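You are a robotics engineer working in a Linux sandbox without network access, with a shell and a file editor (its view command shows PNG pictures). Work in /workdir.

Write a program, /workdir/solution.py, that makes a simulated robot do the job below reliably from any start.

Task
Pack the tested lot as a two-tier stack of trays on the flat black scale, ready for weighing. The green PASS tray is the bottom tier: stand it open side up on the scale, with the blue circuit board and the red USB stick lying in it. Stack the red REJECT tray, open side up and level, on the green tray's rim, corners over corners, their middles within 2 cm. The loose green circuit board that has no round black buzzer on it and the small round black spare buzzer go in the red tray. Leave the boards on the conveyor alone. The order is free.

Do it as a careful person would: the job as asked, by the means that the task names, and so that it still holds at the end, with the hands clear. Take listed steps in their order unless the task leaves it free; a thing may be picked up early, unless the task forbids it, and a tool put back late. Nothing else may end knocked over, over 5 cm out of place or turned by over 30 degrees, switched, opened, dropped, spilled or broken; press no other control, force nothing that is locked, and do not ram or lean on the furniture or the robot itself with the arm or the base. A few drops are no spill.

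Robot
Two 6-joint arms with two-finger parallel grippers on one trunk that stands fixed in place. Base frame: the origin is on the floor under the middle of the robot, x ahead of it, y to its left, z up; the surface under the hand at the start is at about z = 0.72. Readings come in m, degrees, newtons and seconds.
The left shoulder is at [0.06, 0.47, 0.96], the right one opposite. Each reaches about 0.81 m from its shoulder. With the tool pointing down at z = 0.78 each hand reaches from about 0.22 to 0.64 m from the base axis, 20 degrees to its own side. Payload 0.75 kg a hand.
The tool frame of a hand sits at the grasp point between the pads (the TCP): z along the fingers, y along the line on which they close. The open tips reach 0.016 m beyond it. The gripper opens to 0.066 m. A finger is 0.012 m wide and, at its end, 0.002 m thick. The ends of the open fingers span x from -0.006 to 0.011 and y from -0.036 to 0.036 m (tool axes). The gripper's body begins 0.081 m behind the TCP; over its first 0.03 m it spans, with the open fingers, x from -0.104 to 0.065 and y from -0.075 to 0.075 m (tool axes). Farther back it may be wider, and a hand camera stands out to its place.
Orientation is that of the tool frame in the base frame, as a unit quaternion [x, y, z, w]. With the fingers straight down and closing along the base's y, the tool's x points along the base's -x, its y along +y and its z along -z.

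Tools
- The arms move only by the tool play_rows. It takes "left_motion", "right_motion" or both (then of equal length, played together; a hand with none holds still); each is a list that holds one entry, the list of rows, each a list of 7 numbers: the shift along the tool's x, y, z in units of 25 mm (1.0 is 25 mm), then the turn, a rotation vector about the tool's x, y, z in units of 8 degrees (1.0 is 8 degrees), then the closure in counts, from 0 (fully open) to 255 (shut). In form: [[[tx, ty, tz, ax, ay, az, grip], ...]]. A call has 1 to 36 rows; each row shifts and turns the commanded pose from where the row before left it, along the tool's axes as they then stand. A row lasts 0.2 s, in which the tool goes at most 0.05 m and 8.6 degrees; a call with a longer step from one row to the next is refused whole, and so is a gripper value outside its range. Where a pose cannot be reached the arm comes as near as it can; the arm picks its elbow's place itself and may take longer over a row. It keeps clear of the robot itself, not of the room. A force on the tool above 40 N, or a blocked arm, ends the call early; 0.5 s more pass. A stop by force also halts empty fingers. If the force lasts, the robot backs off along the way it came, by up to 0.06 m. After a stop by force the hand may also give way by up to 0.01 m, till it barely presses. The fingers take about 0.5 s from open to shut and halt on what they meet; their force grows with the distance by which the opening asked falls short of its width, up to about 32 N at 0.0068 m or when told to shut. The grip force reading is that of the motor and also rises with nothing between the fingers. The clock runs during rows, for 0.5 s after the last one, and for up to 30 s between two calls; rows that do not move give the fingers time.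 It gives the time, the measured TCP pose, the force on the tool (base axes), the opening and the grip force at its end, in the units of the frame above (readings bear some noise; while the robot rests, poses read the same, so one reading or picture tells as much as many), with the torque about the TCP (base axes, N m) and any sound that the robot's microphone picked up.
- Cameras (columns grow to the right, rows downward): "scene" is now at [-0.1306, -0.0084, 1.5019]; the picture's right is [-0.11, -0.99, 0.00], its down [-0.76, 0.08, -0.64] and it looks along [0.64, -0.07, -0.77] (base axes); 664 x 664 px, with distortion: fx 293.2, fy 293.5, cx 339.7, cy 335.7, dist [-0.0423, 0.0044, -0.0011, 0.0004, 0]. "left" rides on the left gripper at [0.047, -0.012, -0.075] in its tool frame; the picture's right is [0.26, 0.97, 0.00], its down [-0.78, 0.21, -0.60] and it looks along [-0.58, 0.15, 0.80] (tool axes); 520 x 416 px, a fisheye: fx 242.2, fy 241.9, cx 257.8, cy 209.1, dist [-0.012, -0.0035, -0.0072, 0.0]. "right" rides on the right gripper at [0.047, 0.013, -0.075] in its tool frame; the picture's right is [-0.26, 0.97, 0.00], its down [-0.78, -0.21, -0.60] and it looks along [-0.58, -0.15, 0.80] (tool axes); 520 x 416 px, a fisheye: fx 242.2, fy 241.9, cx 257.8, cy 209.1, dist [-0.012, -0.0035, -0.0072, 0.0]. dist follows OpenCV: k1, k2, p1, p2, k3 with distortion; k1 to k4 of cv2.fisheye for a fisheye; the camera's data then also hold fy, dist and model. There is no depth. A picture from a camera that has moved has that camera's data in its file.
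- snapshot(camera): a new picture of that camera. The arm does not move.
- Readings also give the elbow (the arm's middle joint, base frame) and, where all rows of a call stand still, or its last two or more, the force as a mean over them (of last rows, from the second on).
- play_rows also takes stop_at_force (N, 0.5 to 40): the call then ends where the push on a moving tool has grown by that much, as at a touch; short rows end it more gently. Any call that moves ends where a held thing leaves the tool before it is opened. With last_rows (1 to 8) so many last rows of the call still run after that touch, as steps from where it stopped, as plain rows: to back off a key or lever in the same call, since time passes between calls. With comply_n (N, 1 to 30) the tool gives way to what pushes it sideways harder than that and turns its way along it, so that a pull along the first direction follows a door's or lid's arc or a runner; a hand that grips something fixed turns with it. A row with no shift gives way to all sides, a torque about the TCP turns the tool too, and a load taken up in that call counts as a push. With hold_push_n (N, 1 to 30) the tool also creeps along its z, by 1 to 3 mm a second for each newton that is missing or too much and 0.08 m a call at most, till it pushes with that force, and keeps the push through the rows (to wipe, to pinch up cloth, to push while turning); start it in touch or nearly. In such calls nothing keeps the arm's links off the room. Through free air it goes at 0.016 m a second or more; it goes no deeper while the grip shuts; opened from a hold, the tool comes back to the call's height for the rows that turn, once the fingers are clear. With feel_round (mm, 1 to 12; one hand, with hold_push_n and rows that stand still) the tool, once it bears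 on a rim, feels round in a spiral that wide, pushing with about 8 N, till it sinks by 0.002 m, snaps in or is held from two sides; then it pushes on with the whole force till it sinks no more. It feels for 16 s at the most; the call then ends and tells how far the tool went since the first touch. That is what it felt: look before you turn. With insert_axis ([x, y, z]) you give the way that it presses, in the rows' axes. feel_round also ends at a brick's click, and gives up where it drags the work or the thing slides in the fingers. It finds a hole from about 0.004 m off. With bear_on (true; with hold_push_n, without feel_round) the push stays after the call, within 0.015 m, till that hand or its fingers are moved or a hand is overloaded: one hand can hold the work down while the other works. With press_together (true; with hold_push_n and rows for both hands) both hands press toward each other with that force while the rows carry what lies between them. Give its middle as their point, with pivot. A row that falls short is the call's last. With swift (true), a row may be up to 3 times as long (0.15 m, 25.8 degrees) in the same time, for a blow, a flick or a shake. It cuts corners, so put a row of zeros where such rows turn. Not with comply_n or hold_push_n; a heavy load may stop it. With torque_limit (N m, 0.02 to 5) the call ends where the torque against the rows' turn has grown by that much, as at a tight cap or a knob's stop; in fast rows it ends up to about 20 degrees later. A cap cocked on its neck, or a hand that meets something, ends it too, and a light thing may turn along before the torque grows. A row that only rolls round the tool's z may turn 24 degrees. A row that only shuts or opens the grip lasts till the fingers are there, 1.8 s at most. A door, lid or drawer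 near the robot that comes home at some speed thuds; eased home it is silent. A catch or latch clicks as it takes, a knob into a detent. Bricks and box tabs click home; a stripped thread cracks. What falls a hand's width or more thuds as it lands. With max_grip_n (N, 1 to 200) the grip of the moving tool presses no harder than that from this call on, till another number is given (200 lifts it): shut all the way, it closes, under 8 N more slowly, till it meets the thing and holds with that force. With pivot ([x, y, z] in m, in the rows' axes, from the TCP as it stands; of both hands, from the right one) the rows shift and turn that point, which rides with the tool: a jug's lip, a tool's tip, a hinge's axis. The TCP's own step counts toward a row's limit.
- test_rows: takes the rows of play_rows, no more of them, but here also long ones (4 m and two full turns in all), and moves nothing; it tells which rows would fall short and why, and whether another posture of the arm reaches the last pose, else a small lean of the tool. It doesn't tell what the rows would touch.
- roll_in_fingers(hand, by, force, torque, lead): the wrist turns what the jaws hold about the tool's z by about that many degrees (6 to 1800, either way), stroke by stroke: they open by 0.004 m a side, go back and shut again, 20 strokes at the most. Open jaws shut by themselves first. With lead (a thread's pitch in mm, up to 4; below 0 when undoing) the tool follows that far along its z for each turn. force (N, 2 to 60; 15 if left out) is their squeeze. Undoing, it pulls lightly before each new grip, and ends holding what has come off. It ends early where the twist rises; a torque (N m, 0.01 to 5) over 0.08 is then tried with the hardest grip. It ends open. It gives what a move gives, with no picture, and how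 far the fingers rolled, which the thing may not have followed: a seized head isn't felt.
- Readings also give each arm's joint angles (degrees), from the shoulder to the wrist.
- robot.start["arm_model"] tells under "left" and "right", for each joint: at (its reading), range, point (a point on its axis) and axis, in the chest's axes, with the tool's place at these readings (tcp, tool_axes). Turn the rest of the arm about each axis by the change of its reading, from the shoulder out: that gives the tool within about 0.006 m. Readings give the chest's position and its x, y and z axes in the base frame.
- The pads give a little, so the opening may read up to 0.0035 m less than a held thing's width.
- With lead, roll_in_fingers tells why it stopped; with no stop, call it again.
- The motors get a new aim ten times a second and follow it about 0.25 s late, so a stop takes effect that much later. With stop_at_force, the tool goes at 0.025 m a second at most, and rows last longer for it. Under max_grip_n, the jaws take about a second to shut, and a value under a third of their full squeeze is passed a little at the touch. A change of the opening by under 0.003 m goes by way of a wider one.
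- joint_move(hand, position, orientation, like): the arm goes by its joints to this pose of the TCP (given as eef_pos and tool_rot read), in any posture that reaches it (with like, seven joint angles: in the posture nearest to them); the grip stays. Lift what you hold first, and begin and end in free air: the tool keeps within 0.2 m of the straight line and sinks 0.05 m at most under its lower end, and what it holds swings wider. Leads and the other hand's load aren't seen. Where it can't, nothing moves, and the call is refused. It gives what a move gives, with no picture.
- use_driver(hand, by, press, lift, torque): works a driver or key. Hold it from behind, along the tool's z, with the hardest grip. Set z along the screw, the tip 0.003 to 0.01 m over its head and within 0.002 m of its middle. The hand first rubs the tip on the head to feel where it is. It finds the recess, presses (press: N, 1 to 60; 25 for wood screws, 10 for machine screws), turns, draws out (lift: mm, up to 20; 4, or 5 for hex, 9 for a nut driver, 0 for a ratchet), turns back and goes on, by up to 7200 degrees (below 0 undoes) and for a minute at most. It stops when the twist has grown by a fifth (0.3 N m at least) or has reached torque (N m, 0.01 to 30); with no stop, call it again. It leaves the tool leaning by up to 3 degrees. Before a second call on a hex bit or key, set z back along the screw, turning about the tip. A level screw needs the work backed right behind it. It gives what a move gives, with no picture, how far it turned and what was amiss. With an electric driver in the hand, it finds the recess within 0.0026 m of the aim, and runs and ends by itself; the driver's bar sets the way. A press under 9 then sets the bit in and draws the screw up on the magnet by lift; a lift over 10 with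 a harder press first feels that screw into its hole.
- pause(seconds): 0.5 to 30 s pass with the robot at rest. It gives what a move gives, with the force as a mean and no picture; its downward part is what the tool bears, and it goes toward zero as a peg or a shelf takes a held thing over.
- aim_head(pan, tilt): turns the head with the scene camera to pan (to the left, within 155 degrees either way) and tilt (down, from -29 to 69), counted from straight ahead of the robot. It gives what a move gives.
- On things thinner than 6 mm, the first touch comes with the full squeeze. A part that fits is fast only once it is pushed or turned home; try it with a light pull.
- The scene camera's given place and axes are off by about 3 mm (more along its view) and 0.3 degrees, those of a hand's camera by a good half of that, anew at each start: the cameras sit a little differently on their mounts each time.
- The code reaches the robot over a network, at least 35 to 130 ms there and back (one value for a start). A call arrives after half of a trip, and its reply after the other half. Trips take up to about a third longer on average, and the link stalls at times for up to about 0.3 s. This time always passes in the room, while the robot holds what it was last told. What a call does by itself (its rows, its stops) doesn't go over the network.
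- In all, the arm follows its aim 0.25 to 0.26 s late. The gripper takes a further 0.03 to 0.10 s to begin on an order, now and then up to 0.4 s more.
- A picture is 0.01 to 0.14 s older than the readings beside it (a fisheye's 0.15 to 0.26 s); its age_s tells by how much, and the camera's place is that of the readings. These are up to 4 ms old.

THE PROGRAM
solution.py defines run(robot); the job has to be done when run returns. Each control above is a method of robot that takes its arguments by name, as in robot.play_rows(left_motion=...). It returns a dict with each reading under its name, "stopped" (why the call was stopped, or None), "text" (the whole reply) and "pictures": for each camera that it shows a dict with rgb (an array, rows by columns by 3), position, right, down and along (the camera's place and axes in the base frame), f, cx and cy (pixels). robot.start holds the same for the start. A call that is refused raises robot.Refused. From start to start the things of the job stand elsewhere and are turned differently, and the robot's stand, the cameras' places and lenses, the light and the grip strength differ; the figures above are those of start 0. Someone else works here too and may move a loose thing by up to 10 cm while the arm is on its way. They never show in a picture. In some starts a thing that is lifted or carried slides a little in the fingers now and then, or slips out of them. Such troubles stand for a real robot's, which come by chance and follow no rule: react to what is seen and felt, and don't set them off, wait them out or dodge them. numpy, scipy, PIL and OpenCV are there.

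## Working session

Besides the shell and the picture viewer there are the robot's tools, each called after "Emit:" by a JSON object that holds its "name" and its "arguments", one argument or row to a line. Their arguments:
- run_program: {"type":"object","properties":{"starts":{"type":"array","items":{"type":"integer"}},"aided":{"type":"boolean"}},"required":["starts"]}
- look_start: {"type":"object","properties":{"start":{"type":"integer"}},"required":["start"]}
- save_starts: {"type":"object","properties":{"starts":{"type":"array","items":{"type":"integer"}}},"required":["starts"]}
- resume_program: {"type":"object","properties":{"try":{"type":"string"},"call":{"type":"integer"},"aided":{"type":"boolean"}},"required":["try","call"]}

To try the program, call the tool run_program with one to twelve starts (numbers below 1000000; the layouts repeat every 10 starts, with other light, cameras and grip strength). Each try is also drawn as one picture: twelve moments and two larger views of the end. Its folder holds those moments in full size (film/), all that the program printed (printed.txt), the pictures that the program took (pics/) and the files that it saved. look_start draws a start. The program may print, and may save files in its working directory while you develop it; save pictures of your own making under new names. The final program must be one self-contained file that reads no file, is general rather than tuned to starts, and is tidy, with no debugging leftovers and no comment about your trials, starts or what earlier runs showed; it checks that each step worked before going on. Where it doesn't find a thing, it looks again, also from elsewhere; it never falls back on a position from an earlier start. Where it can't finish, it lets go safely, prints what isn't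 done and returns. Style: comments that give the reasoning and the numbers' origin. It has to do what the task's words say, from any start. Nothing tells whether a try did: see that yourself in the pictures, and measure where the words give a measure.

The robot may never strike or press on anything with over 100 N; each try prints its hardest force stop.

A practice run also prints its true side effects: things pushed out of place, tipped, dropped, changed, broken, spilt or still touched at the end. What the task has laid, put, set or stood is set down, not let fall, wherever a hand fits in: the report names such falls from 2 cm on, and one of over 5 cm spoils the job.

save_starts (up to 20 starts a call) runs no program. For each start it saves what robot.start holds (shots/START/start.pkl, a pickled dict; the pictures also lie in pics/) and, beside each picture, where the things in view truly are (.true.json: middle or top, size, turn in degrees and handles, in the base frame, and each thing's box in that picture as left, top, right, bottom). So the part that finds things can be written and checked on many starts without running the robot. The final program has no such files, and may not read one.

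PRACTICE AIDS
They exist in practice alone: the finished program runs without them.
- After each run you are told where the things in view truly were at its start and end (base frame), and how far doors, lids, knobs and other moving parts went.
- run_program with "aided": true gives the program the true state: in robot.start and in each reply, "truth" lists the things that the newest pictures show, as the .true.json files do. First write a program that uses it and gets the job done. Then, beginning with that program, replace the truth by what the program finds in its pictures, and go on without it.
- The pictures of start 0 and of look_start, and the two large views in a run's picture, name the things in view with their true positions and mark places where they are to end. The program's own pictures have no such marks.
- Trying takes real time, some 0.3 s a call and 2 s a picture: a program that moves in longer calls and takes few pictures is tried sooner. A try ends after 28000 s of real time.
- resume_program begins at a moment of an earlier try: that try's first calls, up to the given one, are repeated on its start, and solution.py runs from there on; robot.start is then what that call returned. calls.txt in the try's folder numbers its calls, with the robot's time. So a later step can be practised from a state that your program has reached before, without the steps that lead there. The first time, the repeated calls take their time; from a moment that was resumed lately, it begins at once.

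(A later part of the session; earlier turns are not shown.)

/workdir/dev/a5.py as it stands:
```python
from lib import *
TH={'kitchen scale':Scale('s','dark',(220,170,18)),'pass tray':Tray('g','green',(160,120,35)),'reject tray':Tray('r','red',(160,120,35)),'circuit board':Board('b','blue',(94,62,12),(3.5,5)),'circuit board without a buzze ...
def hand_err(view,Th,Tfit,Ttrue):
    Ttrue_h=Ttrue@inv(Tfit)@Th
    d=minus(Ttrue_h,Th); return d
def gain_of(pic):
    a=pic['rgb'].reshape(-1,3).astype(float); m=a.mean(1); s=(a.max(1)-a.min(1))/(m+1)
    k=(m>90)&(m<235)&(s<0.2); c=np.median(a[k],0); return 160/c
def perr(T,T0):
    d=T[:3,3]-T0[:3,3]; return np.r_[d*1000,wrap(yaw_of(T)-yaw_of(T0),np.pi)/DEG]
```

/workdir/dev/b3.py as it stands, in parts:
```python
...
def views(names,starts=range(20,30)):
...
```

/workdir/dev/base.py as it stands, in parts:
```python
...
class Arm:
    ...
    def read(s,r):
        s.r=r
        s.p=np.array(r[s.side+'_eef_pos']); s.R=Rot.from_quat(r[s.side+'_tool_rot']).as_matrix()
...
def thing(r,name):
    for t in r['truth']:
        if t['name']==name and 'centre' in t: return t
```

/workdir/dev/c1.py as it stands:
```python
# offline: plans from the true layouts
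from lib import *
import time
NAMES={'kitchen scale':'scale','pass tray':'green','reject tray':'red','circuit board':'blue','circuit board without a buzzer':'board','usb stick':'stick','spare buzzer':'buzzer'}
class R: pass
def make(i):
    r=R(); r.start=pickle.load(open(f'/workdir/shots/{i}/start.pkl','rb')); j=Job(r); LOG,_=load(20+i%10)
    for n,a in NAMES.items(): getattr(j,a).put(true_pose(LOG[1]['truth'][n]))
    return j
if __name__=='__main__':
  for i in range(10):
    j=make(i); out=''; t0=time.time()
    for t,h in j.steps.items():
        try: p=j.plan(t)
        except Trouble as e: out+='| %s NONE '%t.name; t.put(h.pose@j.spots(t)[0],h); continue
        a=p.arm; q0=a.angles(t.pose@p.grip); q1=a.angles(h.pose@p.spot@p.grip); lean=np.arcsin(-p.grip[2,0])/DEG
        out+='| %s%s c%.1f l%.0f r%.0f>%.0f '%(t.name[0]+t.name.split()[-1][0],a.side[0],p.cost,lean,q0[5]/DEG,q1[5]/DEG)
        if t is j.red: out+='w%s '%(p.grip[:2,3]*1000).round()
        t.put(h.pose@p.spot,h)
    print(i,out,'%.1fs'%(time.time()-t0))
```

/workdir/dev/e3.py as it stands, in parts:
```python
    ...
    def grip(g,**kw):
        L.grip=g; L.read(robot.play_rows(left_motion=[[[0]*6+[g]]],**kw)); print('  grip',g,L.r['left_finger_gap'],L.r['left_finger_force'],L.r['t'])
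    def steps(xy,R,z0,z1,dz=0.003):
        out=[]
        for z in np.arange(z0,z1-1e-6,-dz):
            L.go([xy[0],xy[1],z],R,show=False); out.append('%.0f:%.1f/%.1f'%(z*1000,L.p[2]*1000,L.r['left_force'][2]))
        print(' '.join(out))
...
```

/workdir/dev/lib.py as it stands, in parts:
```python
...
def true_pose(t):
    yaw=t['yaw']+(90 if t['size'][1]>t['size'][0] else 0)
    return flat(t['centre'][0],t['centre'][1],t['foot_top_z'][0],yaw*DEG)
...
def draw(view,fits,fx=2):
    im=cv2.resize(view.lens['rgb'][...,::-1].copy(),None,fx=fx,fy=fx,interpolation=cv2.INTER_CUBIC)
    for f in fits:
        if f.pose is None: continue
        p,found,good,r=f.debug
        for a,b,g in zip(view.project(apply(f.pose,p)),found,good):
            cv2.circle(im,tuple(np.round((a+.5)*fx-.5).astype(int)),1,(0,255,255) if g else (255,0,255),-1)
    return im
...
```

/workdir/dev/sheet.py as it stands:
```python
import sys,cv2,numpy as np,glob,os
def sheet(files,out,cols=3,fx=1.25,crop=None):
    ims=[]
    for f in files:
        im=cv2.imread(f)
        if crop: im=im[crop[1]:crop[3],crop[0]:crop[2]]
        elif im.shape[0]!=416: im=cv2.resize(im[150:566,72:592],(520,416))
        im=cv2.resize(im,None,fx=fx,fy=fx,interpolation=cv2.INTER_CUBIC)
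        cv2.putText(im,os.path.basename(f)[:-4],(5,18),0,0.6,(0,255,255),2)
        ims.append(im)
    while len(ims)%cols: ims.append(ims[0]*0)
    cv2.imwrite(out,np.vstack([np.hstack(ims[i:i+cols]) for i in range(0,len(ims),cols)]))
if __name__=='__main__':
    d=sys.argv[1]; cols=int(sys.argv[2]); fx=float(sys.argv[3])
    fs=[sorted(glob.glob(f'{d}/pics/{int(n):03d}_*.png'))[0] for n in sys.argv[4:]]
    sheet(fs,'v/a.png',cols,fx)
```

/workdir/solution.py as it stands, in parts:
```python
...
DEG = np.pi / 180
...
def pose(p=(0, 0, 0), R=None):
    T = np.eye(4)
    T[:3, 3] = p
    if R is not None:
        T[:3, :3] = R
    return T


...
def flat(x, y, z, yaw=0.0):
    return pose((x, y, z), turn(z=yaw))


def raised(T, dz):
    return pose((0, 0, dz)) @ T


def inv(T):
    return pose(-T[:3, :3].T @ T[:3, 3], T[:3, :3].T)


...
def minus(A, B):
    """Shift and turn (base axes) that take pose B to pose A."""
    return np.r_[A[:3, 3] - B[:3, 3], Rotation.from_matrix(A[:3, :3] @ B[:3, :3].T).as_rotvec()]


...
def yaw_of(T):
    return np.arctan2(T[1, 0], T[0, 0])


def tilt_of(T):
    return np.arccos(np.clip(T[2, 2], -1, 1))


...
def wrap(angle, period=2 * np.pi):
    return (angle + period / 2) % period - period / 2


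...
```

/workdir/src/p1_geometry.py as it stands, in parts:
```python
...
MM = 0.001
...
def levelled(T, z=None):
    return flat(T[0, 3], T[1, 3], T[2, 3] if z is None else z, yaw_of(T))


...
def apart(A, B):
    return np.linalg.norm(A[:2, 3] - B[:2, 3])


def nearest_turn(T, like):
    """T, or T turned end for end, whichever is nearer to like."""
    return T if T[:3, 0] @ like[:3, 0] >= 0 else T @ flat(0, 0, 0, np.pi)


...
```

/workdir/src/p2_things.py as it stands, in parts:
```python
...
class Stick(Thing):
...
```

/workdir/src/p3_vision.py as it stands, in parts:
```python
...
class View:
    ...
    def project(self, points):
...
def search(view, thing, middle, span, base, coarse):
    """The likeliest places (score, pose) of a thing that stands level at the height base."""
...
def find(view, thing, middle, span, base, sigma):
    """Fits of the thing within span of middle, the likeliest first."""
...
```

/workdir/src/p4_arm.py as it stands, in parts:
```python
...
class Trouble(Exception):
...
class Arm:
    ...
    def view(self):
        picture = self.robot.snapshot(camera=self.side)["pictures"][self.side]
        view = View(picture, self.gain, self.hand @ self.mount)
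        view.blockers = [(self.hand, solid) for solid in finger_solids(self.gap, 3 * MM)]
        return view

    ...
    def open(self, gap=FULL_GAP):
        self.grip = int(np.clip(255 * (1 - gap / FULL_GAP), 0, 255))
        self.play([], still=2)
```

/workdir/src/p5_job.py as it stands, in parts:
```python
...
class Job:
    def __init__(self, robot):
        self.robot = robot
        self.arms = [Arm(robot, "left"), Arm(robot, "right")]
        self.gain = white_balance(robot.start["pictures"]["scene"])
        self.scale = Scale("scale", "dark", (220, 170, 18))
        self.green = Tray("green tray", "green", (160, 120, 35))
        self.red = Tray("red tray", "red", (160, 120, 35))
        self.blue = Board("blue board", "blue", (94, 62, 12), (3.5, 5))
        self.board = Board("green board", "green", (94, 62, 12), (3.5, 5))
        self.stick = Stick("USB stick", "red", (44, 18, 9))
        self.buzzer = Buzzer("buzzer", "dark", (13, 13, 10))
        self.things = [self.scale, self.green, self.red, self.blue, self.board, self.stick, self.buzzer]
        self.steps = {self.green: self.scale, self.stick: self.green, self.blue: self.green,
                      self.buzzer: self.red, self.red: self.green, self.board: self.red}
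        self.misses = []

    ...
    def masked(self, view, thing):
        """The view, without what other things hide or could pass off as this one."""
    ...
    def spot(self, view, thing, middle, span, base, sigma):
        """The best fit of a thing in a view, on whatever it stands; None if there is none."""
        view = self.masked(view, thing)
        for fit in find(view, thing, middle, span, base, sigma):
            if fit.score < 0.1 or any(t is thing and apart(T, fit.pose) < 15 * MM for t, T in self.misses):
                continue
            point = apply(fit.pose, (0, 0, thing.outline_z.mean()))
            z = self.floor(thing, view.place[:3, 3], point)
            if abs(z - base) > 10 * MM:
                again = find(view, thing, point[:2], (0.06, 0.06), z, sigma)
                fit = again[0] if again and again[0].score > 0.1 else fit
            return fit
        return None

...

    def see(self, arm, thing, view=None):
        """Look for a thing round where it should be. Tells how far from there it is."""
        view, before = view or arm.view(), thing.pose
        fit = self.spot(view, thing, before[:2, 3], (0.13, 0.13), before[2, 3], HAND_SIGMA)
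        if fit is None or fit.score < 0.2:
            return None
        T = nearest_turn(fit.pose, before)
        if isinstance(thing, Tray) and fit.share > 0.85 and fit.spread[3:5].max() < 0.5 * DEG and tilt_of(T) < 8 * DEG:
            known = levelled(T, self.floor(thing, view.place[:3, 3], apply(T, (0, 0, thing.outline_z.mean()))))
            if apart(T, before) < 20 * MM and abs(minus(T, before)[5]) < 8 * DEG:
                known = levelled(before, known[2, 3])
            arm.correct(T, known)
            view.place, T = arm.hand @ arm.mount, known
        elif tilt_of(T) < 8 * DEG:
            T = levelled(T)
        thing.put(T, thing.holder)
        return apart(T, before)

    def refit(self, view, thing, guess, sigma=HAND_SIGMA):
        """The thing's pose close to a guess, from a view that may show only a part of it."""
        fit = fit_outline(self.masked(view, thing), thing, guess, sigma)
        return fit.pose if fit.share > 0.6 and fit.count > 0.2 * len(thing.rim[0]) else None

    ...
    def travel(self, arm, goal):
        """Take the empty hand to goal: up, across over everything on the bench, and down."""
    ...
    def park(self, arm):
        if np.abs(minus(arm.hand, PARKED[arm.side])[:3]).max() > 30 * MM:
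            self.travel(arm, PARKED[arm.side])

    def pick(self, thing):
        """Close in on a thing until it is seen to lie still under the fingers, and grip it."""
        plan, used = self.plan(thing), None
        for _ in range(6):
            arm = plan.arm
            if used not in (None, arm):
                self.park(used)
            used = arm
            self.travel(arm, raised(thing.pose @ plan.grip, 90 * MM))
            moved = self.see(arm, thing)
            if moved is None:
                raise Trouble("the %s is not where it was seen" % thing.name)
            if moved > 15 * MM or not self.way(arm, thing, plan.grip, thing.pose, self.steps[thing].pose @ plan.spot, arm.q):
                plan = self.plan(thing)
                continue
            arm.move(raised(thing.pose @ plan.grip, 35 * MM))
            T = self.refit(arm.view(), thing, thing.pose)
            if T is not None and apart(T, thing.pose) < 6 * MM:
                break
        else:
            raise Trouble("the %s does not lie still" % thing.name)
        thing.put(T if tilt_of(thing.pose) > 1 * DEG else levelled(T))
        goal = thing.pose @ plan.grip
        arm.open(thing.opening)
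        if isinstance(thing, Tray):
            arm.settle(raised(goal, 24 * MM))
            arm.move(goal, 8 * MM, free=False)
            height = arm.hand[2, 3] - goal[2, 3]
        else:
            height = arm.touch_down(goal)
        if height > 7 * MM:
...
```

```bash
cd /workdir && cat > dev/h.py <<'EOF'


# ======== dev harness ========
import pickle, traceback
np.set_printoptions(precision=1, suppress=True, linewidth=200)
_N={'scale':'kitchen scale','green tray':'pass tray','red tray':'reject tray','blue board':'circuit board','green board':'circuit board without a buzzer','USB stick':'usb stick','buzzer':'spare buzzer'}
_TR={}; _F=[]; _PICS=[]; _CALL=[0]
def _w(*a):
    print('[%d]'%_CALL[0],*a,file=_F[0]); _F[0].flush()
def _tp(n):
    t=_TR.get(_N[n])
    if t is None: return None
    return flat(t['centre'][0],t['centre'][1],t['foot_top_z'][0],(t['yaw']+(90 if t['size'][1]>t['size'][0] else 0))*DEG)
def _e(T,T0):
    if T is None or T0 is None: return None
    return np.r_[(T[:3,3]-T0[:3,3])*1000,wrap(yaw_of(T)-yaw_of(T0),np.pi)/DEG,tilt_of(T)/DEG]
def _md(d): return np.r_[d[:3]*1000,d[3:]/DEG]
class _Rob:
    def __init__(s,r): s.r=r; s.start=r.start; s.Refused=r.Refused; s.upd(r.start)
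    def upd(s,r):
        for t in r.get('truth',[]) or []:
            if 'size' in t and 'centre' in t and t['name'] in _N.values() and t['centre'][0]<0.72: _TR[t['name']]=t
    def __getattr__(s,k):
        f=getattr(s.r,k)
        def g(**a):
            r=f(**a); _CALL[0]+=1
            if k=='snapshot': s.upd(r)
            if r.get('stopped'): _w('STOPPED',r['stopped'])
            if 'heard' in r.get('text','') or 'sound' in r.get('text',''): _w('SOUND',[l for l in r['text'].split('\n') if 'heard' in l or 'sound' in l])
            return r
        return g
def _wrap(cls,name,after):
    f=getattr(cls,name)
    def g(self,*a,**k):
        r=f(self,*a,**k); after(self,r,*a); return r
    setattr(cls,name,g)
def _rel(a,b):
    A,B=_tp(a),_tp(b)
    if A is None or B is None: return None
    return '%s tilt %s'%(_e(inv(B)@A,np.eye(4))[:4],_TR[_N[a]].get('tilt'))
_wrap(Job,'survey',lambda j,r:_w('survey',*['%s%s%s'%(t.name,'*' if t.holder else '',None if t.seat is None else (_e(t.pose,_tp(t.name))[:4].round() if _tp(t.name) is not None else (t.pose[:3,3]*1000).round())) for t in j.things if t.holder is None or t is j.green]))
_wrap(Job,'see',lambda j,r,arm,t,*a:_w('see',arm.side,t.name,None if r is None else 'moved %.0f'%(r*1000),'err',_e(t.pose,_tp(t.name)),'shift',arm.shift*1000,Rotation.from_matrix(arm.twist).as_rotvec()/DEG))
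_wrap(Job,'plan',lambda j,p,t:_w('PLAN',t.name,p.arm.side,'cost %.1f'%p.cost,'lean %.0f'%(np.arcsin(-p.grip[2,0])/DEG),p.grip[:3,3]*1000,'spot',p.spot[:2,3]*1000))
_wrap(Job,'pick',lambda j,p,t:_w('picked',t.name,'gap %.1f'%(p.arm.gap*1000),'hand-goal',_md(minus(p.arm.hand,t.pose@p.grip))))
_wrap(Job,'lay',lambda j,p,t:_w('LAID',t.name,t.holder and t.holder.name,'seat',_e(t.seat,np.eye(4)) if t.holder else '','true',_rel(t.name,j.steps[t].name)))
_wrap(Job,'stack',lambda j,p:_w('STACKED',_e(j.red.seat,np.eye(4)),'true',_rel('red tray','green tray')))
_wrap(Arm,'touch_down',lambda a,h,g:_w('touch %.1f'%(h*1000),'hand-goal',_md(minus(a.hand,g)),'Fz',a.reply[a.side+'_force'][2]))
_fo=fit_outline
def fit_outline(view,thing,guess,sigma):
    f=_fo(view,thing,guess,sigma); _F[1]=f; return f
_wrap(Job,'refit',lambda j,T,v,t,g,*a:_w('  refit',t.name,'%.2f'%_F[1].share,_F[1].count,None if _F[1].pose is None else _md(minus(_F[1].pose,g)),'err',_e(T,_tp(t.name))))
def _log(j,k,*a):
    if k=='seen':
        red,T,target,plan=a; _w('   stack off',None if T is None else _md(minus(T,target)),'true',_e(_tp('red tray'),None if _tp('green tray') is None else raised(_tp('green tray'),.035)),_TR.get('reject tray',{}).get('tilt'))
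Job.log=_log
_run=run
def run(robot):
    _F[:]=[open('log.txt','w'),None]
    try: _run(_Rob(robot))
    except Exception:
        _w(traceback.format_exc()); print('CRASH',traceback.format_exc()[-300:])
EOF
cat > mk.sh <<'EOF'
#!/bin/sh
cd /workdir; if [ "$1" = dev ]; then cat src/p*.py dev/h.py > solution.py; else cat src/p*.py > solution.py; fi; python3 -m py_compile solution.py
EOF
chmod +x mk.sh; ./mk.sh dev
```

```text
(no output)
```

Emit:
{"name": "run_program", "arguments": {
  "starts": [4],
  "aided": true
}}

```text
start 4: the program ran to its end; ended at 222 s after 140 calls; force stops 0; side effects: none; picture: runs/006_start4/film.png
truly, at the start (base frame, m): pass tray middle [0.38, 0.154, 0.737], turned -90.0 degrees; kitchen scale pan top [0.428, -0.046, 0.738], turned -90.0 degrees; circuit board middle [0.495, 0.171, 0.727], turned 0.0 degrees; pass tray top [0.38, 0.154, 0.723], turned -90.0 degrees; usb stick middle [0.571, -0.342, 0.724], turned 155.0 degrees; reject tray middle [0.36, -0.314, 0.737], turned -90.0 degrees; circuit board without a buzzer middle [0.414, 0.321, 0.726], turned 144.0 degrees; reject tray top [0.36, -0.314, 0.723], turned -90.0 degrees; spare buzzer middle [0.55, -0.109, 0.725], turned -87.0 degrees; kitchen scale tare button middle [0.324, -0.101, 0.739], slid to -0.0 (shut 0.0, open 0.002); kitchen scale middle [0.41, -0.046, 0.729], turned -90.0 degrees; black stop button middle [0.6, 0.33, 0.779], slid to -0.0 (shut 0.0, open 0.005); green start button middle [0.6, 0.39, 0.779], slid to -0.0 (shut 0.0, open 0.005); number five board carrier middle [0.63, 0.004, 0.733], turned 0.0 degrees; red emergency stop middle [0.695, 0.335, 0.799], slid to 0.0 (shut 0.0, open 0.008); station selector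 middle [0.6, 0.455, 0.784], turned to 60.0 degrees (shut 0.0, open 120.0)
truly, at the end (base frame, m): pass tray middle [0.427, -0.041, 0.755], turned -94.0 degrees; kitchen scale pan top [0.428, -0.046, 0.738], turned -90.0 degrees; circuit board middle [0.495, 0.171, 0.727], turned 0.0 degrees; pass tray top [0.427, -0.041, 0.741], turned -94.0 degrees; usb stick middle [0.571, -0.342, 0.724], turned 155.0 degrees; reject tray middle [0.36, -0.314, 0.737], turned -90.0 degrees; circuit board without a buzzer middle [0.414, 0.321, 0.726], turned 144.0 degrees; reject tray top [0.36, -0.314, 0.723], turned -90.0 degrees; kitchen scale tare button middle [0.324, -0.101, 0.739], slid to -0.0 (shut 0.0, open 0.002); station selector middle [0.6, 0.455, 0.784], turned to 60.0 degrees (shut 0.0, open 120.0); green start button middle [0.6, 0.39, 0.779], slid to -0.0 (shut 0.0, open 0.005); speed dial middle [0.6, 0.525, 0.784], turned to 60.0 degrees (shut 0.0, open 120.0); black stop button middle [0.6, 0.33, 0.779], slid to -0.0 (shut 0.0, open 0.005); direction switch middle [0.6, 0.595, 0.784], turned to 90.0 degrees (shut 0.0, open 90.0); kitchen scale middle [0.41, -0.046, 0.729], turned -90.0 degrees
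truly, parts that move: kitchen scale tare button slides from 0 (shut) to 2 (open) mm: -0 at the start, -0 to -0 on the way, -0 at the end; black stop button slides from 0 (shut) to 5 (open) mm: -0 at the start, -0 to -0 on the way, -0 at the end; green start button slides from 0 (shut) to 5 (open) mm: -0 at the start, -0 to -0 on the way, -0 at the end; red emergency stop slides from 0 (shut) to 8 (open) mm: 0 at the start, 0 to 0 on the way, 0 at the end; station selector turns from 0 (shut) to 120 (open) degrees: 60 at the start, 60 to 60 on the way, 60 at the end; speed dial turns from 0 (shut) to 120 (open) degrees: 60 at the start, 60 to 60 on the way, 60 at the end; direction switch turns from 0 (shut) to 90 (open) degrees: 90 at the start, 90 to 90 on the way, 90 at the end; right near clamp jaw slides from 0 (shut) to 60 (open) mm: 0.3 at the start, 0.3 to 0.3 on the way, 0.3 at the end
trouble: the USB stick does not lie still
trouble: the USB stick does not lie still
trouble: the USB stick does not lie still
not done: USB stick blue board buzzer red tray green board
```

```bash
cd /workdir && head -24 runs/006_start4/log.txt | cut -c1-260; ls runs/006_start4/pics | grep png | head -14 | tr '\n' ' '
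```

```text
[6] survey scale[ 9.  5. -0. -0.] green tray[11.  7.  0.  0.] red tray[10.  1. -0. -1.] blue board[12.  5.  0. -0.] green board[4. 9. 0. 0.] USB stick[16.  1. -0.  2.] buzzer[ 5.  6.  0. 87.]
[6] PLAN green tray left cost 0.3 lean -0 [78.5 -1.  29. ] spot [12.  0.]
[9] see left green tray moved 13 err [ 4.1 -4.2 -0.5  3.6  0. ] shift [0. 0. 0.] [0. 0. 0.]
[11]   refit green tray 1.00 50 [-0.2  1.8 -0.3 -0.9  0.5  0. ] err [ 3.9 -2.3 -0.7  3.6  1. ]
[16] picked green tray gap 2.3 hand-goal [-0.7 -0.2  0.1 -0.1 -0.1  0.3]
[21] touch -0.3 hand-goal [-0.3 -1.   0.  -0.2  0.  -0.2] Fz -5.7
[23] LAID green tray None seat  true [-30. 200.   0. -90.] tilt 0
[26] survey scale[ 9.  5. -0. -0.] green tray*[12.  5.  0.  1.] red tray[10.  1. -0. -1.] blue board[ 5.  5.  0. -2.] green board[ 4.  9.  0. -0.] USB stick[16.  1. -0.  2.] buzzer[ 5.  6.  0. 87.]
[26] PLAN USB stick right cost 6.5 lean 14 [ 2.9  0.  17.5] spot [-46. -12.]
[29] see right USB stick moved 14 err [  7.  -10.4  -8.5   3.5   0. ] shift [0. 0. 0.] [0. 0. 0.]
[31]   refit USB stick 0.17 10 [-3.1  0.8 -0.2 -0.1 -0.   0.9] err None
[35] see right USB stick moved 4 err [ 5.8 -6.9 -8.9  4.   0. ] shift [0. 0. 0.] [0. 0. 0.]
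[37]   refit USB stick 0.20 12 [-1.  -2.8  0.3 -0.  -0.   1.2] err None
[41] see right USB stick moved 1 err [ 6.8 -7.4 -9.7  4.3  0. ] shift [0. 0. 0.] [0. 0. 0.]
[43]   refit USB stick 0.20 12 [-2.5 -2.6  0.9 -0.  -0.2  1. ] err None
[47] see right USB stick moved 1 err [ 6.3 -7.1 -9.1  4.2  0. ] shift [0. 0. 0.] [0. 0. 0.]
[49]   refit USB stick 0.22 13 [-1.   0.4  0.3 -0.2 -0.   1.6] err None
[53] see right USB stick moved 1 err [ 6.4 -7.8 -9.9  4.   0. ] shift [0. 0. 0.] [0. 0. 0.]
[55]   refit USB stick 0.20 12 [-2.4 -1.8  1.  -0.1 -0.2  1.2] err None
[59] see right USB stick moved 1 err [ 6.1 -6.9 -9.8  4.2  0. ] shift [0. 0. 0.] [0. 0. 0.]
[61]   refit USB stick 0.20 12 [-0.5  0.2  0.9 -0.3 -0.1  1.6] err None
[64] survey scale[ 9.  5. -0. -0.] green tray*[12.  5.  0.  1.] red tray[10.  1. -0. -1.] blue board[ 4.  5.  0. -2.] green board[ 4.  9.  0. -0.] USB stick[16.  1. -0.  2.] buzzer[ 5.  6.  0. 87.]
[64] PLAN USB stick right cost 6.5 lean 14 [ 2.9  0.  17.5] spot [-46. -12.]
[67] see right USB stick moved 15 err [  7.  -10.4  -8.6   3.7   0. ] shift [0. 0. 0.] [0. 0. 0.]
000_left.png 000_right.png 000_scene.png 007_scene.png 011_left.png 013_left.png 032_scene.png 036_right.png 038_right.png 043_right.png 046_right.png 051_right.png 053_right.png 058_right.png 
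```

```bash
cd /workdir/dev && cat > b6.py <<'EOF'
from b3 import *
ims=[]
for s,k,l,v,Th in views(['usb stick','spare buzzer'],(21,23,26,27)):
    n=l['tag']; t=TH[n]; T0=true_pose(l['truth'][n])
    f=find(v,t,T0[:2,3],[.05,.05],0.72,np.array([.01,.01,.02,1e-3,1e-3,5*DEG]))[0]
    im=draw(v,[f],5); c=(v.project(f.pose[:3,3][None])[0]*5).astype(int); im=cv2.copyMakeBorder(im,200,200,200,200,0)
    ims.append(im[c[1]:c[1]+400,c[0]+10:c[0]+390])
    print(s,k,t.name,perr(f.pose,T0),np.linalg.norm(v.place[:3,3]-T0[:3,3]).round(3))
ims=ims[:12]
cv2.imwrite('../v/a.png',np.vstack([np.hstack(ims[i:i+4]) for i in range(0,12,4)]))
EOF
python3 b6.py
```

```text
21 18 u [-4.9 10.6 -5.6 -3.1] 0.221
21 19 u [-4.3  7.4 -7.9 -3.3] 0.166
21 20 z [-4.3  3.6 -6.8 47. ] 0.22
21 21 z [-2.7  0.4 -8.1 47. ] 0.166
23 18 u [-6.6 -6.3 -7.1  0.3] 0.222
23 19 u [  0.1  -3.  -10.1  -0.1] 0.154
23 20 z [  4.2  -2.  -12.6 -48. ] 0.155
26 18 u [-4.5  5.8 -4.1  1.1] 0.22
26 19 u [-5.3 -0.5 -7.   0.9] 0.155
26 20 z [-0.3  9.1 -8.4 80. ] 0.219
26 21 z [ 4.3  5.1 -4.7 80. ] 0.153
27 18 u [-5.  -1.5 -7.7 -0.3] 0.22
27 19 u [-4.7 -1.6 -9.4 -0.3] 0.166
27 20 z [  3.2  -2.5  -8.8 -29. ] 0.223
27 21 z [  4.2  -1.6 -10.7 -29. ] 0.168
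```

View /workdir/v/a.png

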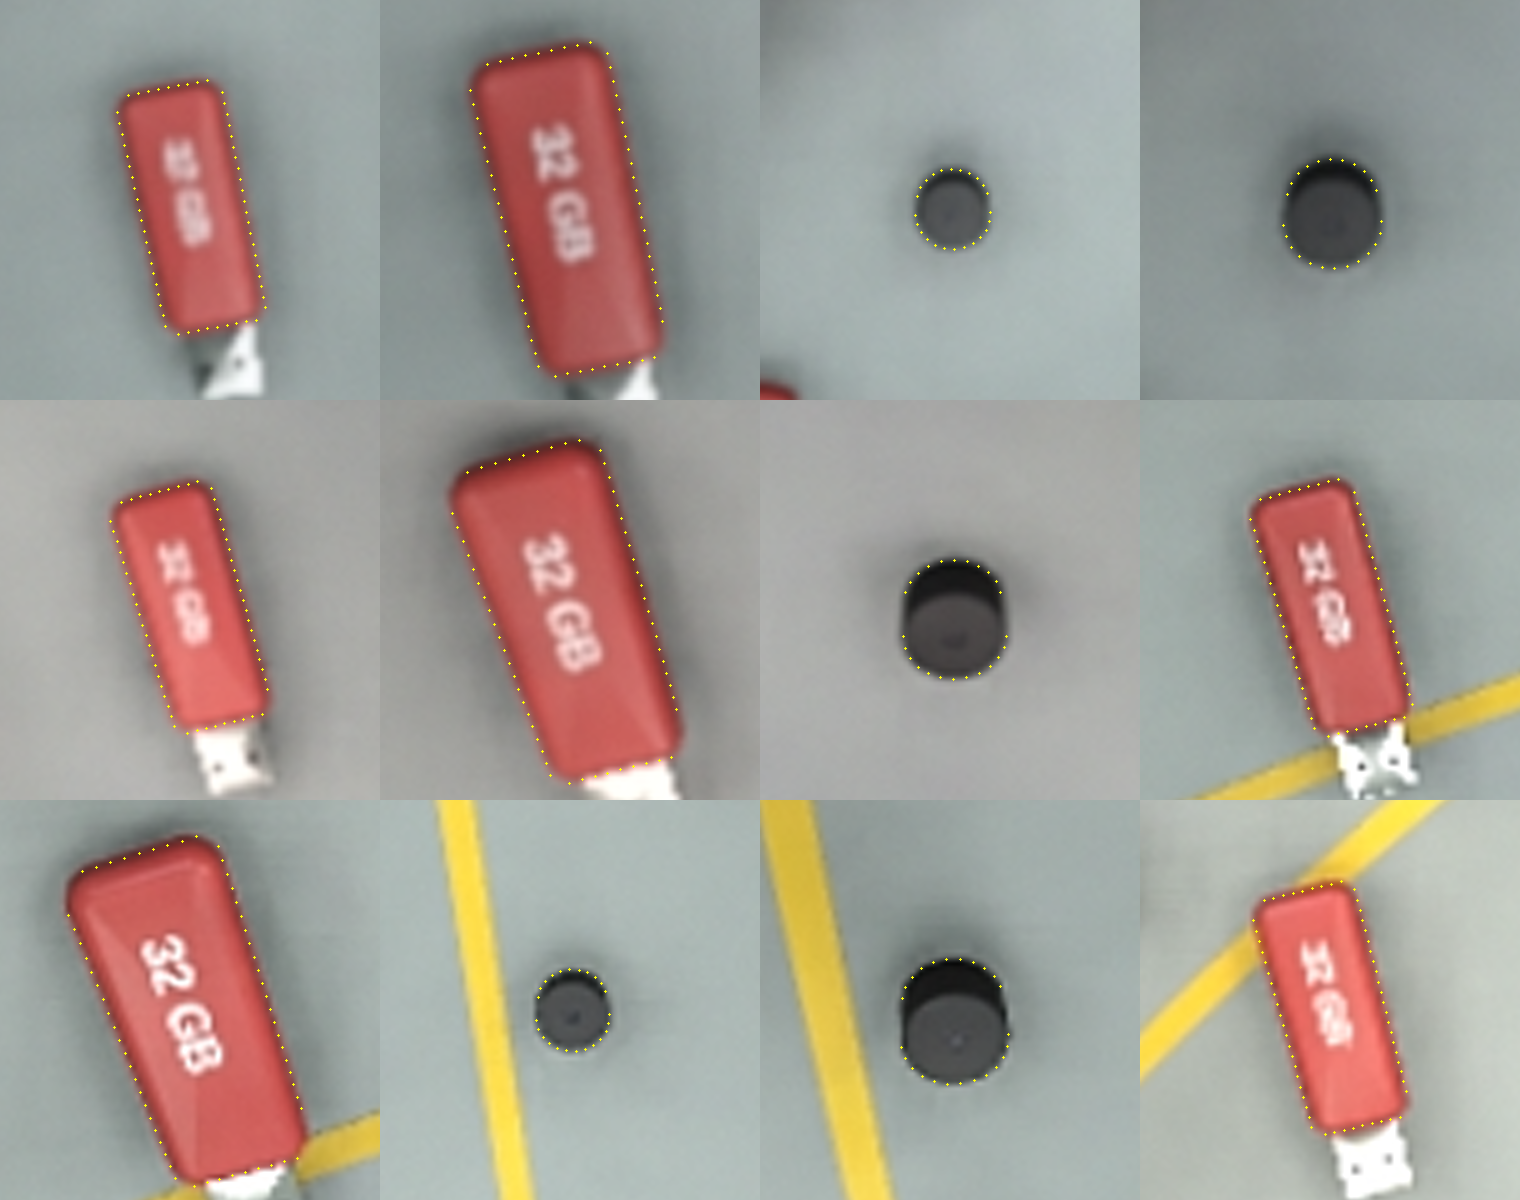

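```bash
cd /workdir && python3 - <<'EOF'
import sys; sys.path.insert(0,'dev')
from sheet import sheet
sheet(['runs/006_start4/pics/036_right.png','runs/006_start4/pics/038_right.png'],'v/a.png',2,1.2)
EOF
cat runs/006_start4/pics/036_right.json runs/006_start4/pics/038_right.json | tr -d ' \n' | cut -c1-700
```

```text
{"position":[0.5306,-0.3002,0.8913],"right":[0.6106,0.7894,0.0628],"down":[0.4732,-0.4273,0.7703],"along":[0.6349,-0.4406,-0.6346],"f":242.2,"cx":257.8,"cy":209.1,"fy":241.9,"dist":[-0.012,-0.0035,-0.0072,0.0],"model":"fisheye","age_s":0.238}{"position":[0.5186,-0.3157,0.8262],"right":[0.5889,0.8057,0.0639],"down":[0.4847,-0.4154,0.7697],"along":[0.6467,-0.4223,-0.6351],"f":242.2,"cx":257.8,"cy":209.1,"fy":241.9,"dist":[-0.012,-0.0035,-0.0072,0.0],"model":"fisheye","age_s":0.238}
```

View /workdir/v/a.png

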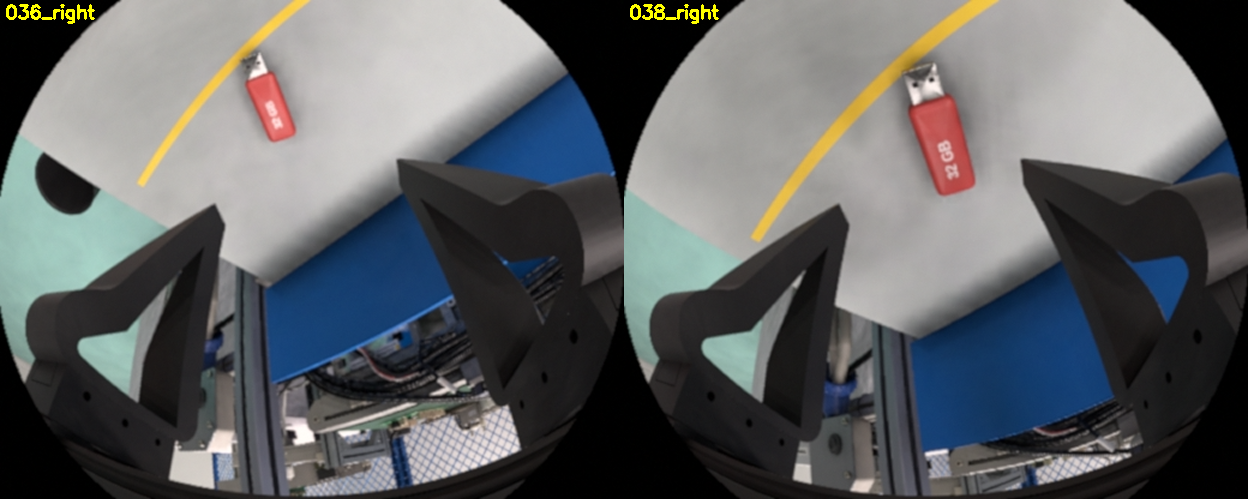

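```bash
cd /workdir && python3 - <<'EOF'
s=open('/workdir/src/p5_job.py').read()
s=s.replace('Stick("USB stick", "red", (44, 18, 9))','Stick("USB stick", "red", (43.5, 18, 9), (2.5, 6.5))').replace('(13, 13, 10))','(12.6, 12.6, 10))')
s=s.replace('''    def see(self, arm, thing, view=None):''','''    def see(self, arm, thing, view=None, span=0.13):''').replace('(0.13, 0.13), before','(span, span), before')
s=s.replace('fit.spread[3:5].max() < 0.5 * DEG','fit.spread[3:5].max() < 1.2 * DEG')
s=s.replace('''            T = self.refit(arm.view(), thing, thing.pose)
            if T is not None and apart(T, thing.pose) < 6 * MM:
                break
        else:
            raise Trouble("the %s does not lie still" % thing.name)
        thing.put(T if tilt_of(thing.pose) > 1 * DEG else levelled(T))
''','''            T = self.refit(arm.view(), thing, thing.pose)
            if T is not None and apart(T, thing.pose) < 8 * MM:
                break
        else:
            raise Trouble("the %s does not lie still" % thing.name)
        thing.put(T if tilt_of(thing.pose) > 1 * DEG else levelled(T))
''')
s=s.replace('''        fit = fit_outline(self.masked(view, thing), thing, guess, sigma)
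''','''        view = self.masked(view, thing)
        if not isinstance(thing, Tray) and tilt_of(guess) < 8 * DEG:
            near = search(view, thing, guess[:2, 3], np.full(2, 10 * MM), guess[2, 3], coarse=False)[0][1]
            guess = nearest_turn(near, guess) if thing.turns > 1 else pose(near[:3, 3], guess[:3, :3])
        fit = fit_outline(view, thing, guess, sigma)
''')
s=s.replace('''        T = nearest_turn(fit.pose, before)
''','''        T = nearest_turn(fit.pose, before) if thing.turns > 1 else pose(fit.pose[:3, 3], before[:3, :3])
''')
s=s.replace('''        plan, used = self.plan(thing), None
        for _ in range(6):
            arm = plan.arm
            if used not in (None, arm):
                self.park(used)
            used = arm
''','''        plan, used = self.plan(thing), None
        for _ in range(6):
            arm = plan.arm
            if used not in (None, arm):
                self.park(used)
            if used is not arm and not isinstance(thing, Tray):
                self.look_into(arm, self.steps[thing], plan.spot @ plan.grip)
            used = arm
''')
s=s.replace('''    def pick(self, thing):''','''    def look_into(self, arm, tray, hand):
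        self.travel(arm, raised(tray.pose @ hand, 120 * MM))
        if self.see(arm, tray) is None:
            raise Trouble("the %s is not where it was seen" % tray.name)

    def pick(self, thing):''')
open('/workdir/src/p5_job.py','w').write(s)
s=open('/workdir/dev/h.py').read()
s=s.replace("'err',_e(t.pose,_tp(t.name)),'shift'","'%.2f %.2f'%(_F[2].score,_F[2].share) if _F[2] else None,_F[2] and _F[2].spread[3:5]/DEG,'err',_e(t.pose,_tp(t.name)),'shift'").replace("None]\n    try","None,None]\n    try")
s=s.replace("_fo=fit_outline","_wrap(Job,'spot',lambda j,f,*a:_F.__setitem__(2,f))\n_fo=fit_outline")
open('/workdir/dev/h.py','w').write(s)
EOF
./mk.sh dev
```

```text
(no output)
```

Emit:
{"name": "run_program", "arguments": {
  "starts": [4],
  "aided": true
}}

```text
start 4: the program ran to its end; ended at 224 s after 119 calls; force stops 0; side effects: none; picture: runs/007_start4/film.png
truly, at the start (base frame, m): pass tray middle [0.38, 0.154, 0.737], turned -90.0 degrees; kitchen scale pan top [0.428, -0.046, 0.738], turned -90.0 degrees; circuit board middle [0.495, 0.171, 0.727], turned 0.0 degrees; pass tray top [0.38, 0.154, 0.723], turned -90.0 degrees; usb stick middle [0.571, -0.342, 0.724], turned 155.0 degrees; reject tray middle [0.36, -0.314, 0.737], turned -90.0 degrees; circuit board without a buzzer middle [0.414, 0.321, 0.726], turned 144.0 degrees; reject tray top [0.36, -0.314, 0.723], turned -90.0 degrees; spare buzzer middle [0.55, -0.109, 0.725], turned -87.0 degrees; kitchen scale tare button middle [0.324, -0.101, 0.739], slid to -0.0 (shut 0.0, open 0.002); kitchen scale middle [0.41, -0.046, 0.729], turned -90.0 degrees; black stop button middle [0.6, 0.33, 0.779], slid to -0.0 (shut 0.0, open 0.005); green start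 button middle [0.6, 0.39, 0.779], slid to -0.0 (shut 0.0, open 0.005); number five board carrier middle [0.63, 0.004, 0.733], turned 0.0 degrees; red emergency stop middle [0.695, 0.335, 0.799], slid to 0.0 (shut 0.0, open 0.008); station selector middle [0.6, 0.455, 0.784], turned to 60.0 degrees (shut 0.0, open 120.0)
truly, at the end (base frame, m): pass tray middle [0.432, -0.043, 0.755], turned -92.0 degrees; kitchen scale pan top [0.428, -0.046, 0.738], turned -90.0 degrees; circuit board middle [0.429, -0.023, 0.749], turned -3.0 degrees; pass tray top [0.432, -0.043, 0.741], turned -92.0 degrees; usb stick middle [0.431, -0.087, 0.746], turned 177.0 degrees; reject tray middle [0.36, -0.314, 0.737], turned -90.0 degrees; circuit board without a buzzer middle [0.414, 0.321, 0.726], turned 144.0 degrees; reject tray top [0.36, -0.314, 0.723], turned -90.0 degrees; kitchen scale tare button middle [0.324, -0.101, 0.739], slid to -0.0 (shut 0.0, open 0.002); station selector middle [0.6, 0.455, 0.784], turned to 60.0 degrees (shut 0.0, open 120.0); green start button middle [0.6, 0.39, 0.779], slid to -0.0 (shut 0.0, open 0.005); speed dial middle [0.6, 0.525, 0.784], turned to 60.0 degrees (shut 0.0, open 120.0); black stop button middle [0.6, 0.33, 0.779], slid to -0.0 (shut 0.0, open 0.005); direction switch middle [0.6, 0.595, 0.784], turned to 90.0 degrees (shut 0.0, open 90.0); kitchen scale middle [0.41, -0.046, 0.729], turned -90.0 degrees
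truly, parts that move: kitchen scale tare button slides from 0 (shut) to 2 (open) mm: -0 at the start, -0 to -0 on the way, -0 at the end; black stop button slides from 0 (shut) to 5 (open) mm: -0 at the start, -0 to -0 on the way, -0 at the end; green start button slides from 0 (shut) to 5 (open) mm: -0 at the start, -0 to -0 on the way, -0 at the end; red emergency stop slides from 0 (shut) to 8 (open) mm: 0 at the start, 0 to 0 on the way, 0 at the end; station selector turns from 0 (shut) to 120 (open) degrees: 60 at the start, 60 to 60 on the way, 60 at the end; speed dial turns from 0 (shut) to 120 (open) degrees: 60 at the start, 60 to 60 on the way, 60 at the end; direction switch turns from 0 (shut) to 90 (open) degrees: 90 at the start, 90 to 90 on the way, 90 at the end; right near clamp jaw slides from 0 (shut) to 60 (open) mm: 0.3 at the start, 0.3 to 0.3 on the way, 0.3 at the end
trouble: the green tray is not where it was seen
trouble: the buzzer is not where it was seen
not done: green tray buzzer red tray green board
```

```bash
cd /workdir && grep -v survey runs/007_start4/log.txt | cut -c1-200 | head -90
```

```text
[6] PLAN green tray left cost 0.3 lean -0 [78.5 -1.  29. ] spot [12.  0.]
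[9] see left green tray moved 0 0.81 1.00 [0.4 1.1] err [10.9  7.1  0.   0.4  0. ] shift [11.   8.5  2.4] [ 1.2 -0.2 -3. ]
[11]   refit green tray 1.00 49 [ 0.2  0.2  0.8 -0.3  0.5  0.3] err [11.2  7.3  0.8  0.7  0.5]
[15] picked green tray gap 2.3 hand-goal [ 0.4  0.3  0.5 -0.1  0.1  0.1]
[20] touch 1.9 hand-goal [ 1.7 -2.4  2.5 -0.6 -0.1 -0. ] Fz -4.0
[22] LAID green tray None seat  true [-30. 200.   0. -90.] tilt 0
[25] PLAN USB stick right cost 6.5 lean 14 [ 2.9  0.  17.5] spot [-46. -12.]
[27] see right green tray moved 0 0.90 1.00 [0.5 0.7] err [12.5  4.5  0.   0.4  0. ] shift [13.5  2.6  2.8] [ 4.5  2.7 -3.7]
[30] see right USB stick moved 6 0.94 1.00 [2.3 2.5] err [16.2  3.8 -1.2  0.7  0. ] shift [13.5  2.6  2.8] [ 4.5  2.7 -3.7]
[32]   refit USB stick 1.00 60 [2.8 1.9 0.8 0.  1.2 0.6] err [19.1  5.8 -0.4  1.3  1.2]
[37] touch 5.8 hand-goal [ 2.7 -0.8  5.8  0.3 -0.5  0.1] Fz -8.9
[38] picked USB stick gap 16.9 hand-goal [ 2.9 -0.6  6.5  0.4 -0.6  0.1]
[40]   refit USB stick 0.90 27 [-2.3 -0.3 -4.6 -0.1  1.2 -0.1] err [22.4  5.2  1.5  1.1  1.3]
[40]   refit green tray 1.00 31 [-0.8  1.7  1.4  0.3 -0.2  1.1] err [11.7  6.2  1.4  1.5  0.4]
[45] touch 6.2 hand-goal [ 3.1  4.5  6.3  0.8 -1.1 -0.3] Fz -7.0
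[49] see right green tray moved 0 0.73 1.00 [0.4 0.5] err [8.7 4.2 0.  0.5 0. ] shift [10.3  0.9  0.9] [ 4.9  3.3 -2.8]
[49] see right USB stick moved 4 0.92 1.00 [2.9 2.3] err [17.   3.7 -0.1  0.7  0. ] shift [10.3  0.9  0.9] [ 4.9  3.3 -2.8]
[49] LAID USB stick green tray seat [-43.6  -8.9   3.   89.2   0. ] true [43.  1.  4. 89.] tilt 0
[51] PLAN blue board left cost 4.5 lean 7 [ 5.6 24.2 21.8] spot [21.3  0. ]
[53] see left green tray moved 0 0.41 1.00 [0.4 0.6] err [13.3  3.7  0.  -0.8  0. ] shift [14.5  5.2  0.7] [ 0.4 -1.  -3.2]
[56] see left blue board moved 10 0.24 0.56 [2.1 2.6] err [14.8  5.  -1.1  0.4  0. ] shift [14.5  5.2  0.7] [ 0.4 -1.  -3.2]
[58]   refit blue board 0.86 65 [-0.7  0.5 -0.3  0.8  1.   0.1] err [14.1  5.6 -1.4  0.5  1.3]
[63] touch 3.7 hand-goal [ 2.5 -3.1  4.  -0.4 -0.6 -0.1] Fz -3.7
[64] picked blue board gap 4.2 hand-goal [ 2.9 -3.5  4.  -0.4 -0.6 -0.2]
[66]   refit blue board 0.91 32 [-2.5  0.4 -0.  -0.5  0.3  0.6] err [14.1  4.6  8.9  0.8  0.3]
[66]   refit green tray 1.00 35 [ 0.3  0.1 -0.  -0.6  0.1  0.3] err [13.6  3.8 -0.  -0.5  0.6]
[70] touch 4.6 hand-goal [ 2.1 -3.3  4.7 -0.7 -0.6 -0.2] Fz -5.9
[74] see left green tray moved 0 0.53 1.00 [0.5 0.6] err [11.6  7.8  0.  -0.5  0. ] shift [12.3 10.5  0.4] [-0.2 -0.9 -3.1]
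[74] see left blue board moved 3 0.45 0.70 [1.3 2. ] err [11.1  8.2  0.1  0.3  0. ] shift [12.3 10.5  0.4] [-0.2 -0.9 -3.1]
[74] LAID blue board green tray seat [21.4  2.7  3.  -0.3  0. ] true [-21.  -2.   4.  -1.] tilt 0
[76] PLAN green tray right cost 0.3 lean -0 [-78.5  -1.   29. ] spot [12.  0.]
[79] see right green tray moved 23 0.50 1.00 [0.6 1.3] err [ 5.6  0.9 -0.6  1.1  0. ] shift [10.3  0.9  0.9] [ 4.9  3.3 -2.8]
[79] PLAN green tray right cost 0.5 lean -0 [ 1.  58.5 29. ] spot [12.  0.]
[83] see right green tray moved 0 0.45 0.97 [0.7 0.8] err [5.6 0.9 0.  1.1 0. ] shift [-5.6  6.2  3.4] [ 3.7  2.1 -2.3]
[85]   refit green tray 1.00 86 [-5.2  1.3  0.3 -0.7 -0.9  0.6] err [0.4 2.2 0.3 1.7 1.2]
[89] picked green tray gap 2.4 hand-goal [ 0.   1.   0.4  0.4 -0.3 -0.1]
[95] touch 0.6 hand-goal [ 0.5  0.8  0.6  0.1 -0.4 -0. ] Fz -6.4
[97] LAID green tray None seat  true [ 15.  -8.  18. -90.] tilt 0
[100] PLAN green tray right cost 0.4 lean -0 [ 1.  58.5 29. ] spot [12.  0.]
[103] see right green tray moved 21 0.36 1.00 [0.4 0.6] err [ 0.5 -1.3  0.   0.9  0. ] shift [-2.8  2.8  3.1] [ 5.4  3.5 -2.4]
[103] PLAN green tray right cost 0.4 lean -0 [ 1.  58.5 29. ] spot [12.  0.]
[107] see right green tray None 0.10 0.31 [2.9 2.6] err [ 0.5 -1.3  0.   0.9  0. ] shift [-2.8  2.8  3.1] [ 5.4  3.5 -2.4]
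[110] PLAN buzzer right cost 42.6 lean -28 [ 0.   8.4 16.9] spot [-56.   0.]
[113] see right red tray moved 38 0.34 0.69 [2.6 1.6] err [-14.2  30.8  -1.7 -87.6   0. ] shift [-2.8  2.8  3.1] [ 5.4  3.5 -2.4]
[116] see right buzzer None None None err [  40.6 -399.3    0.    87.     0. ] shift [-2.8  2.8  3.1] [ 5.4  3.5 -2.4]
```

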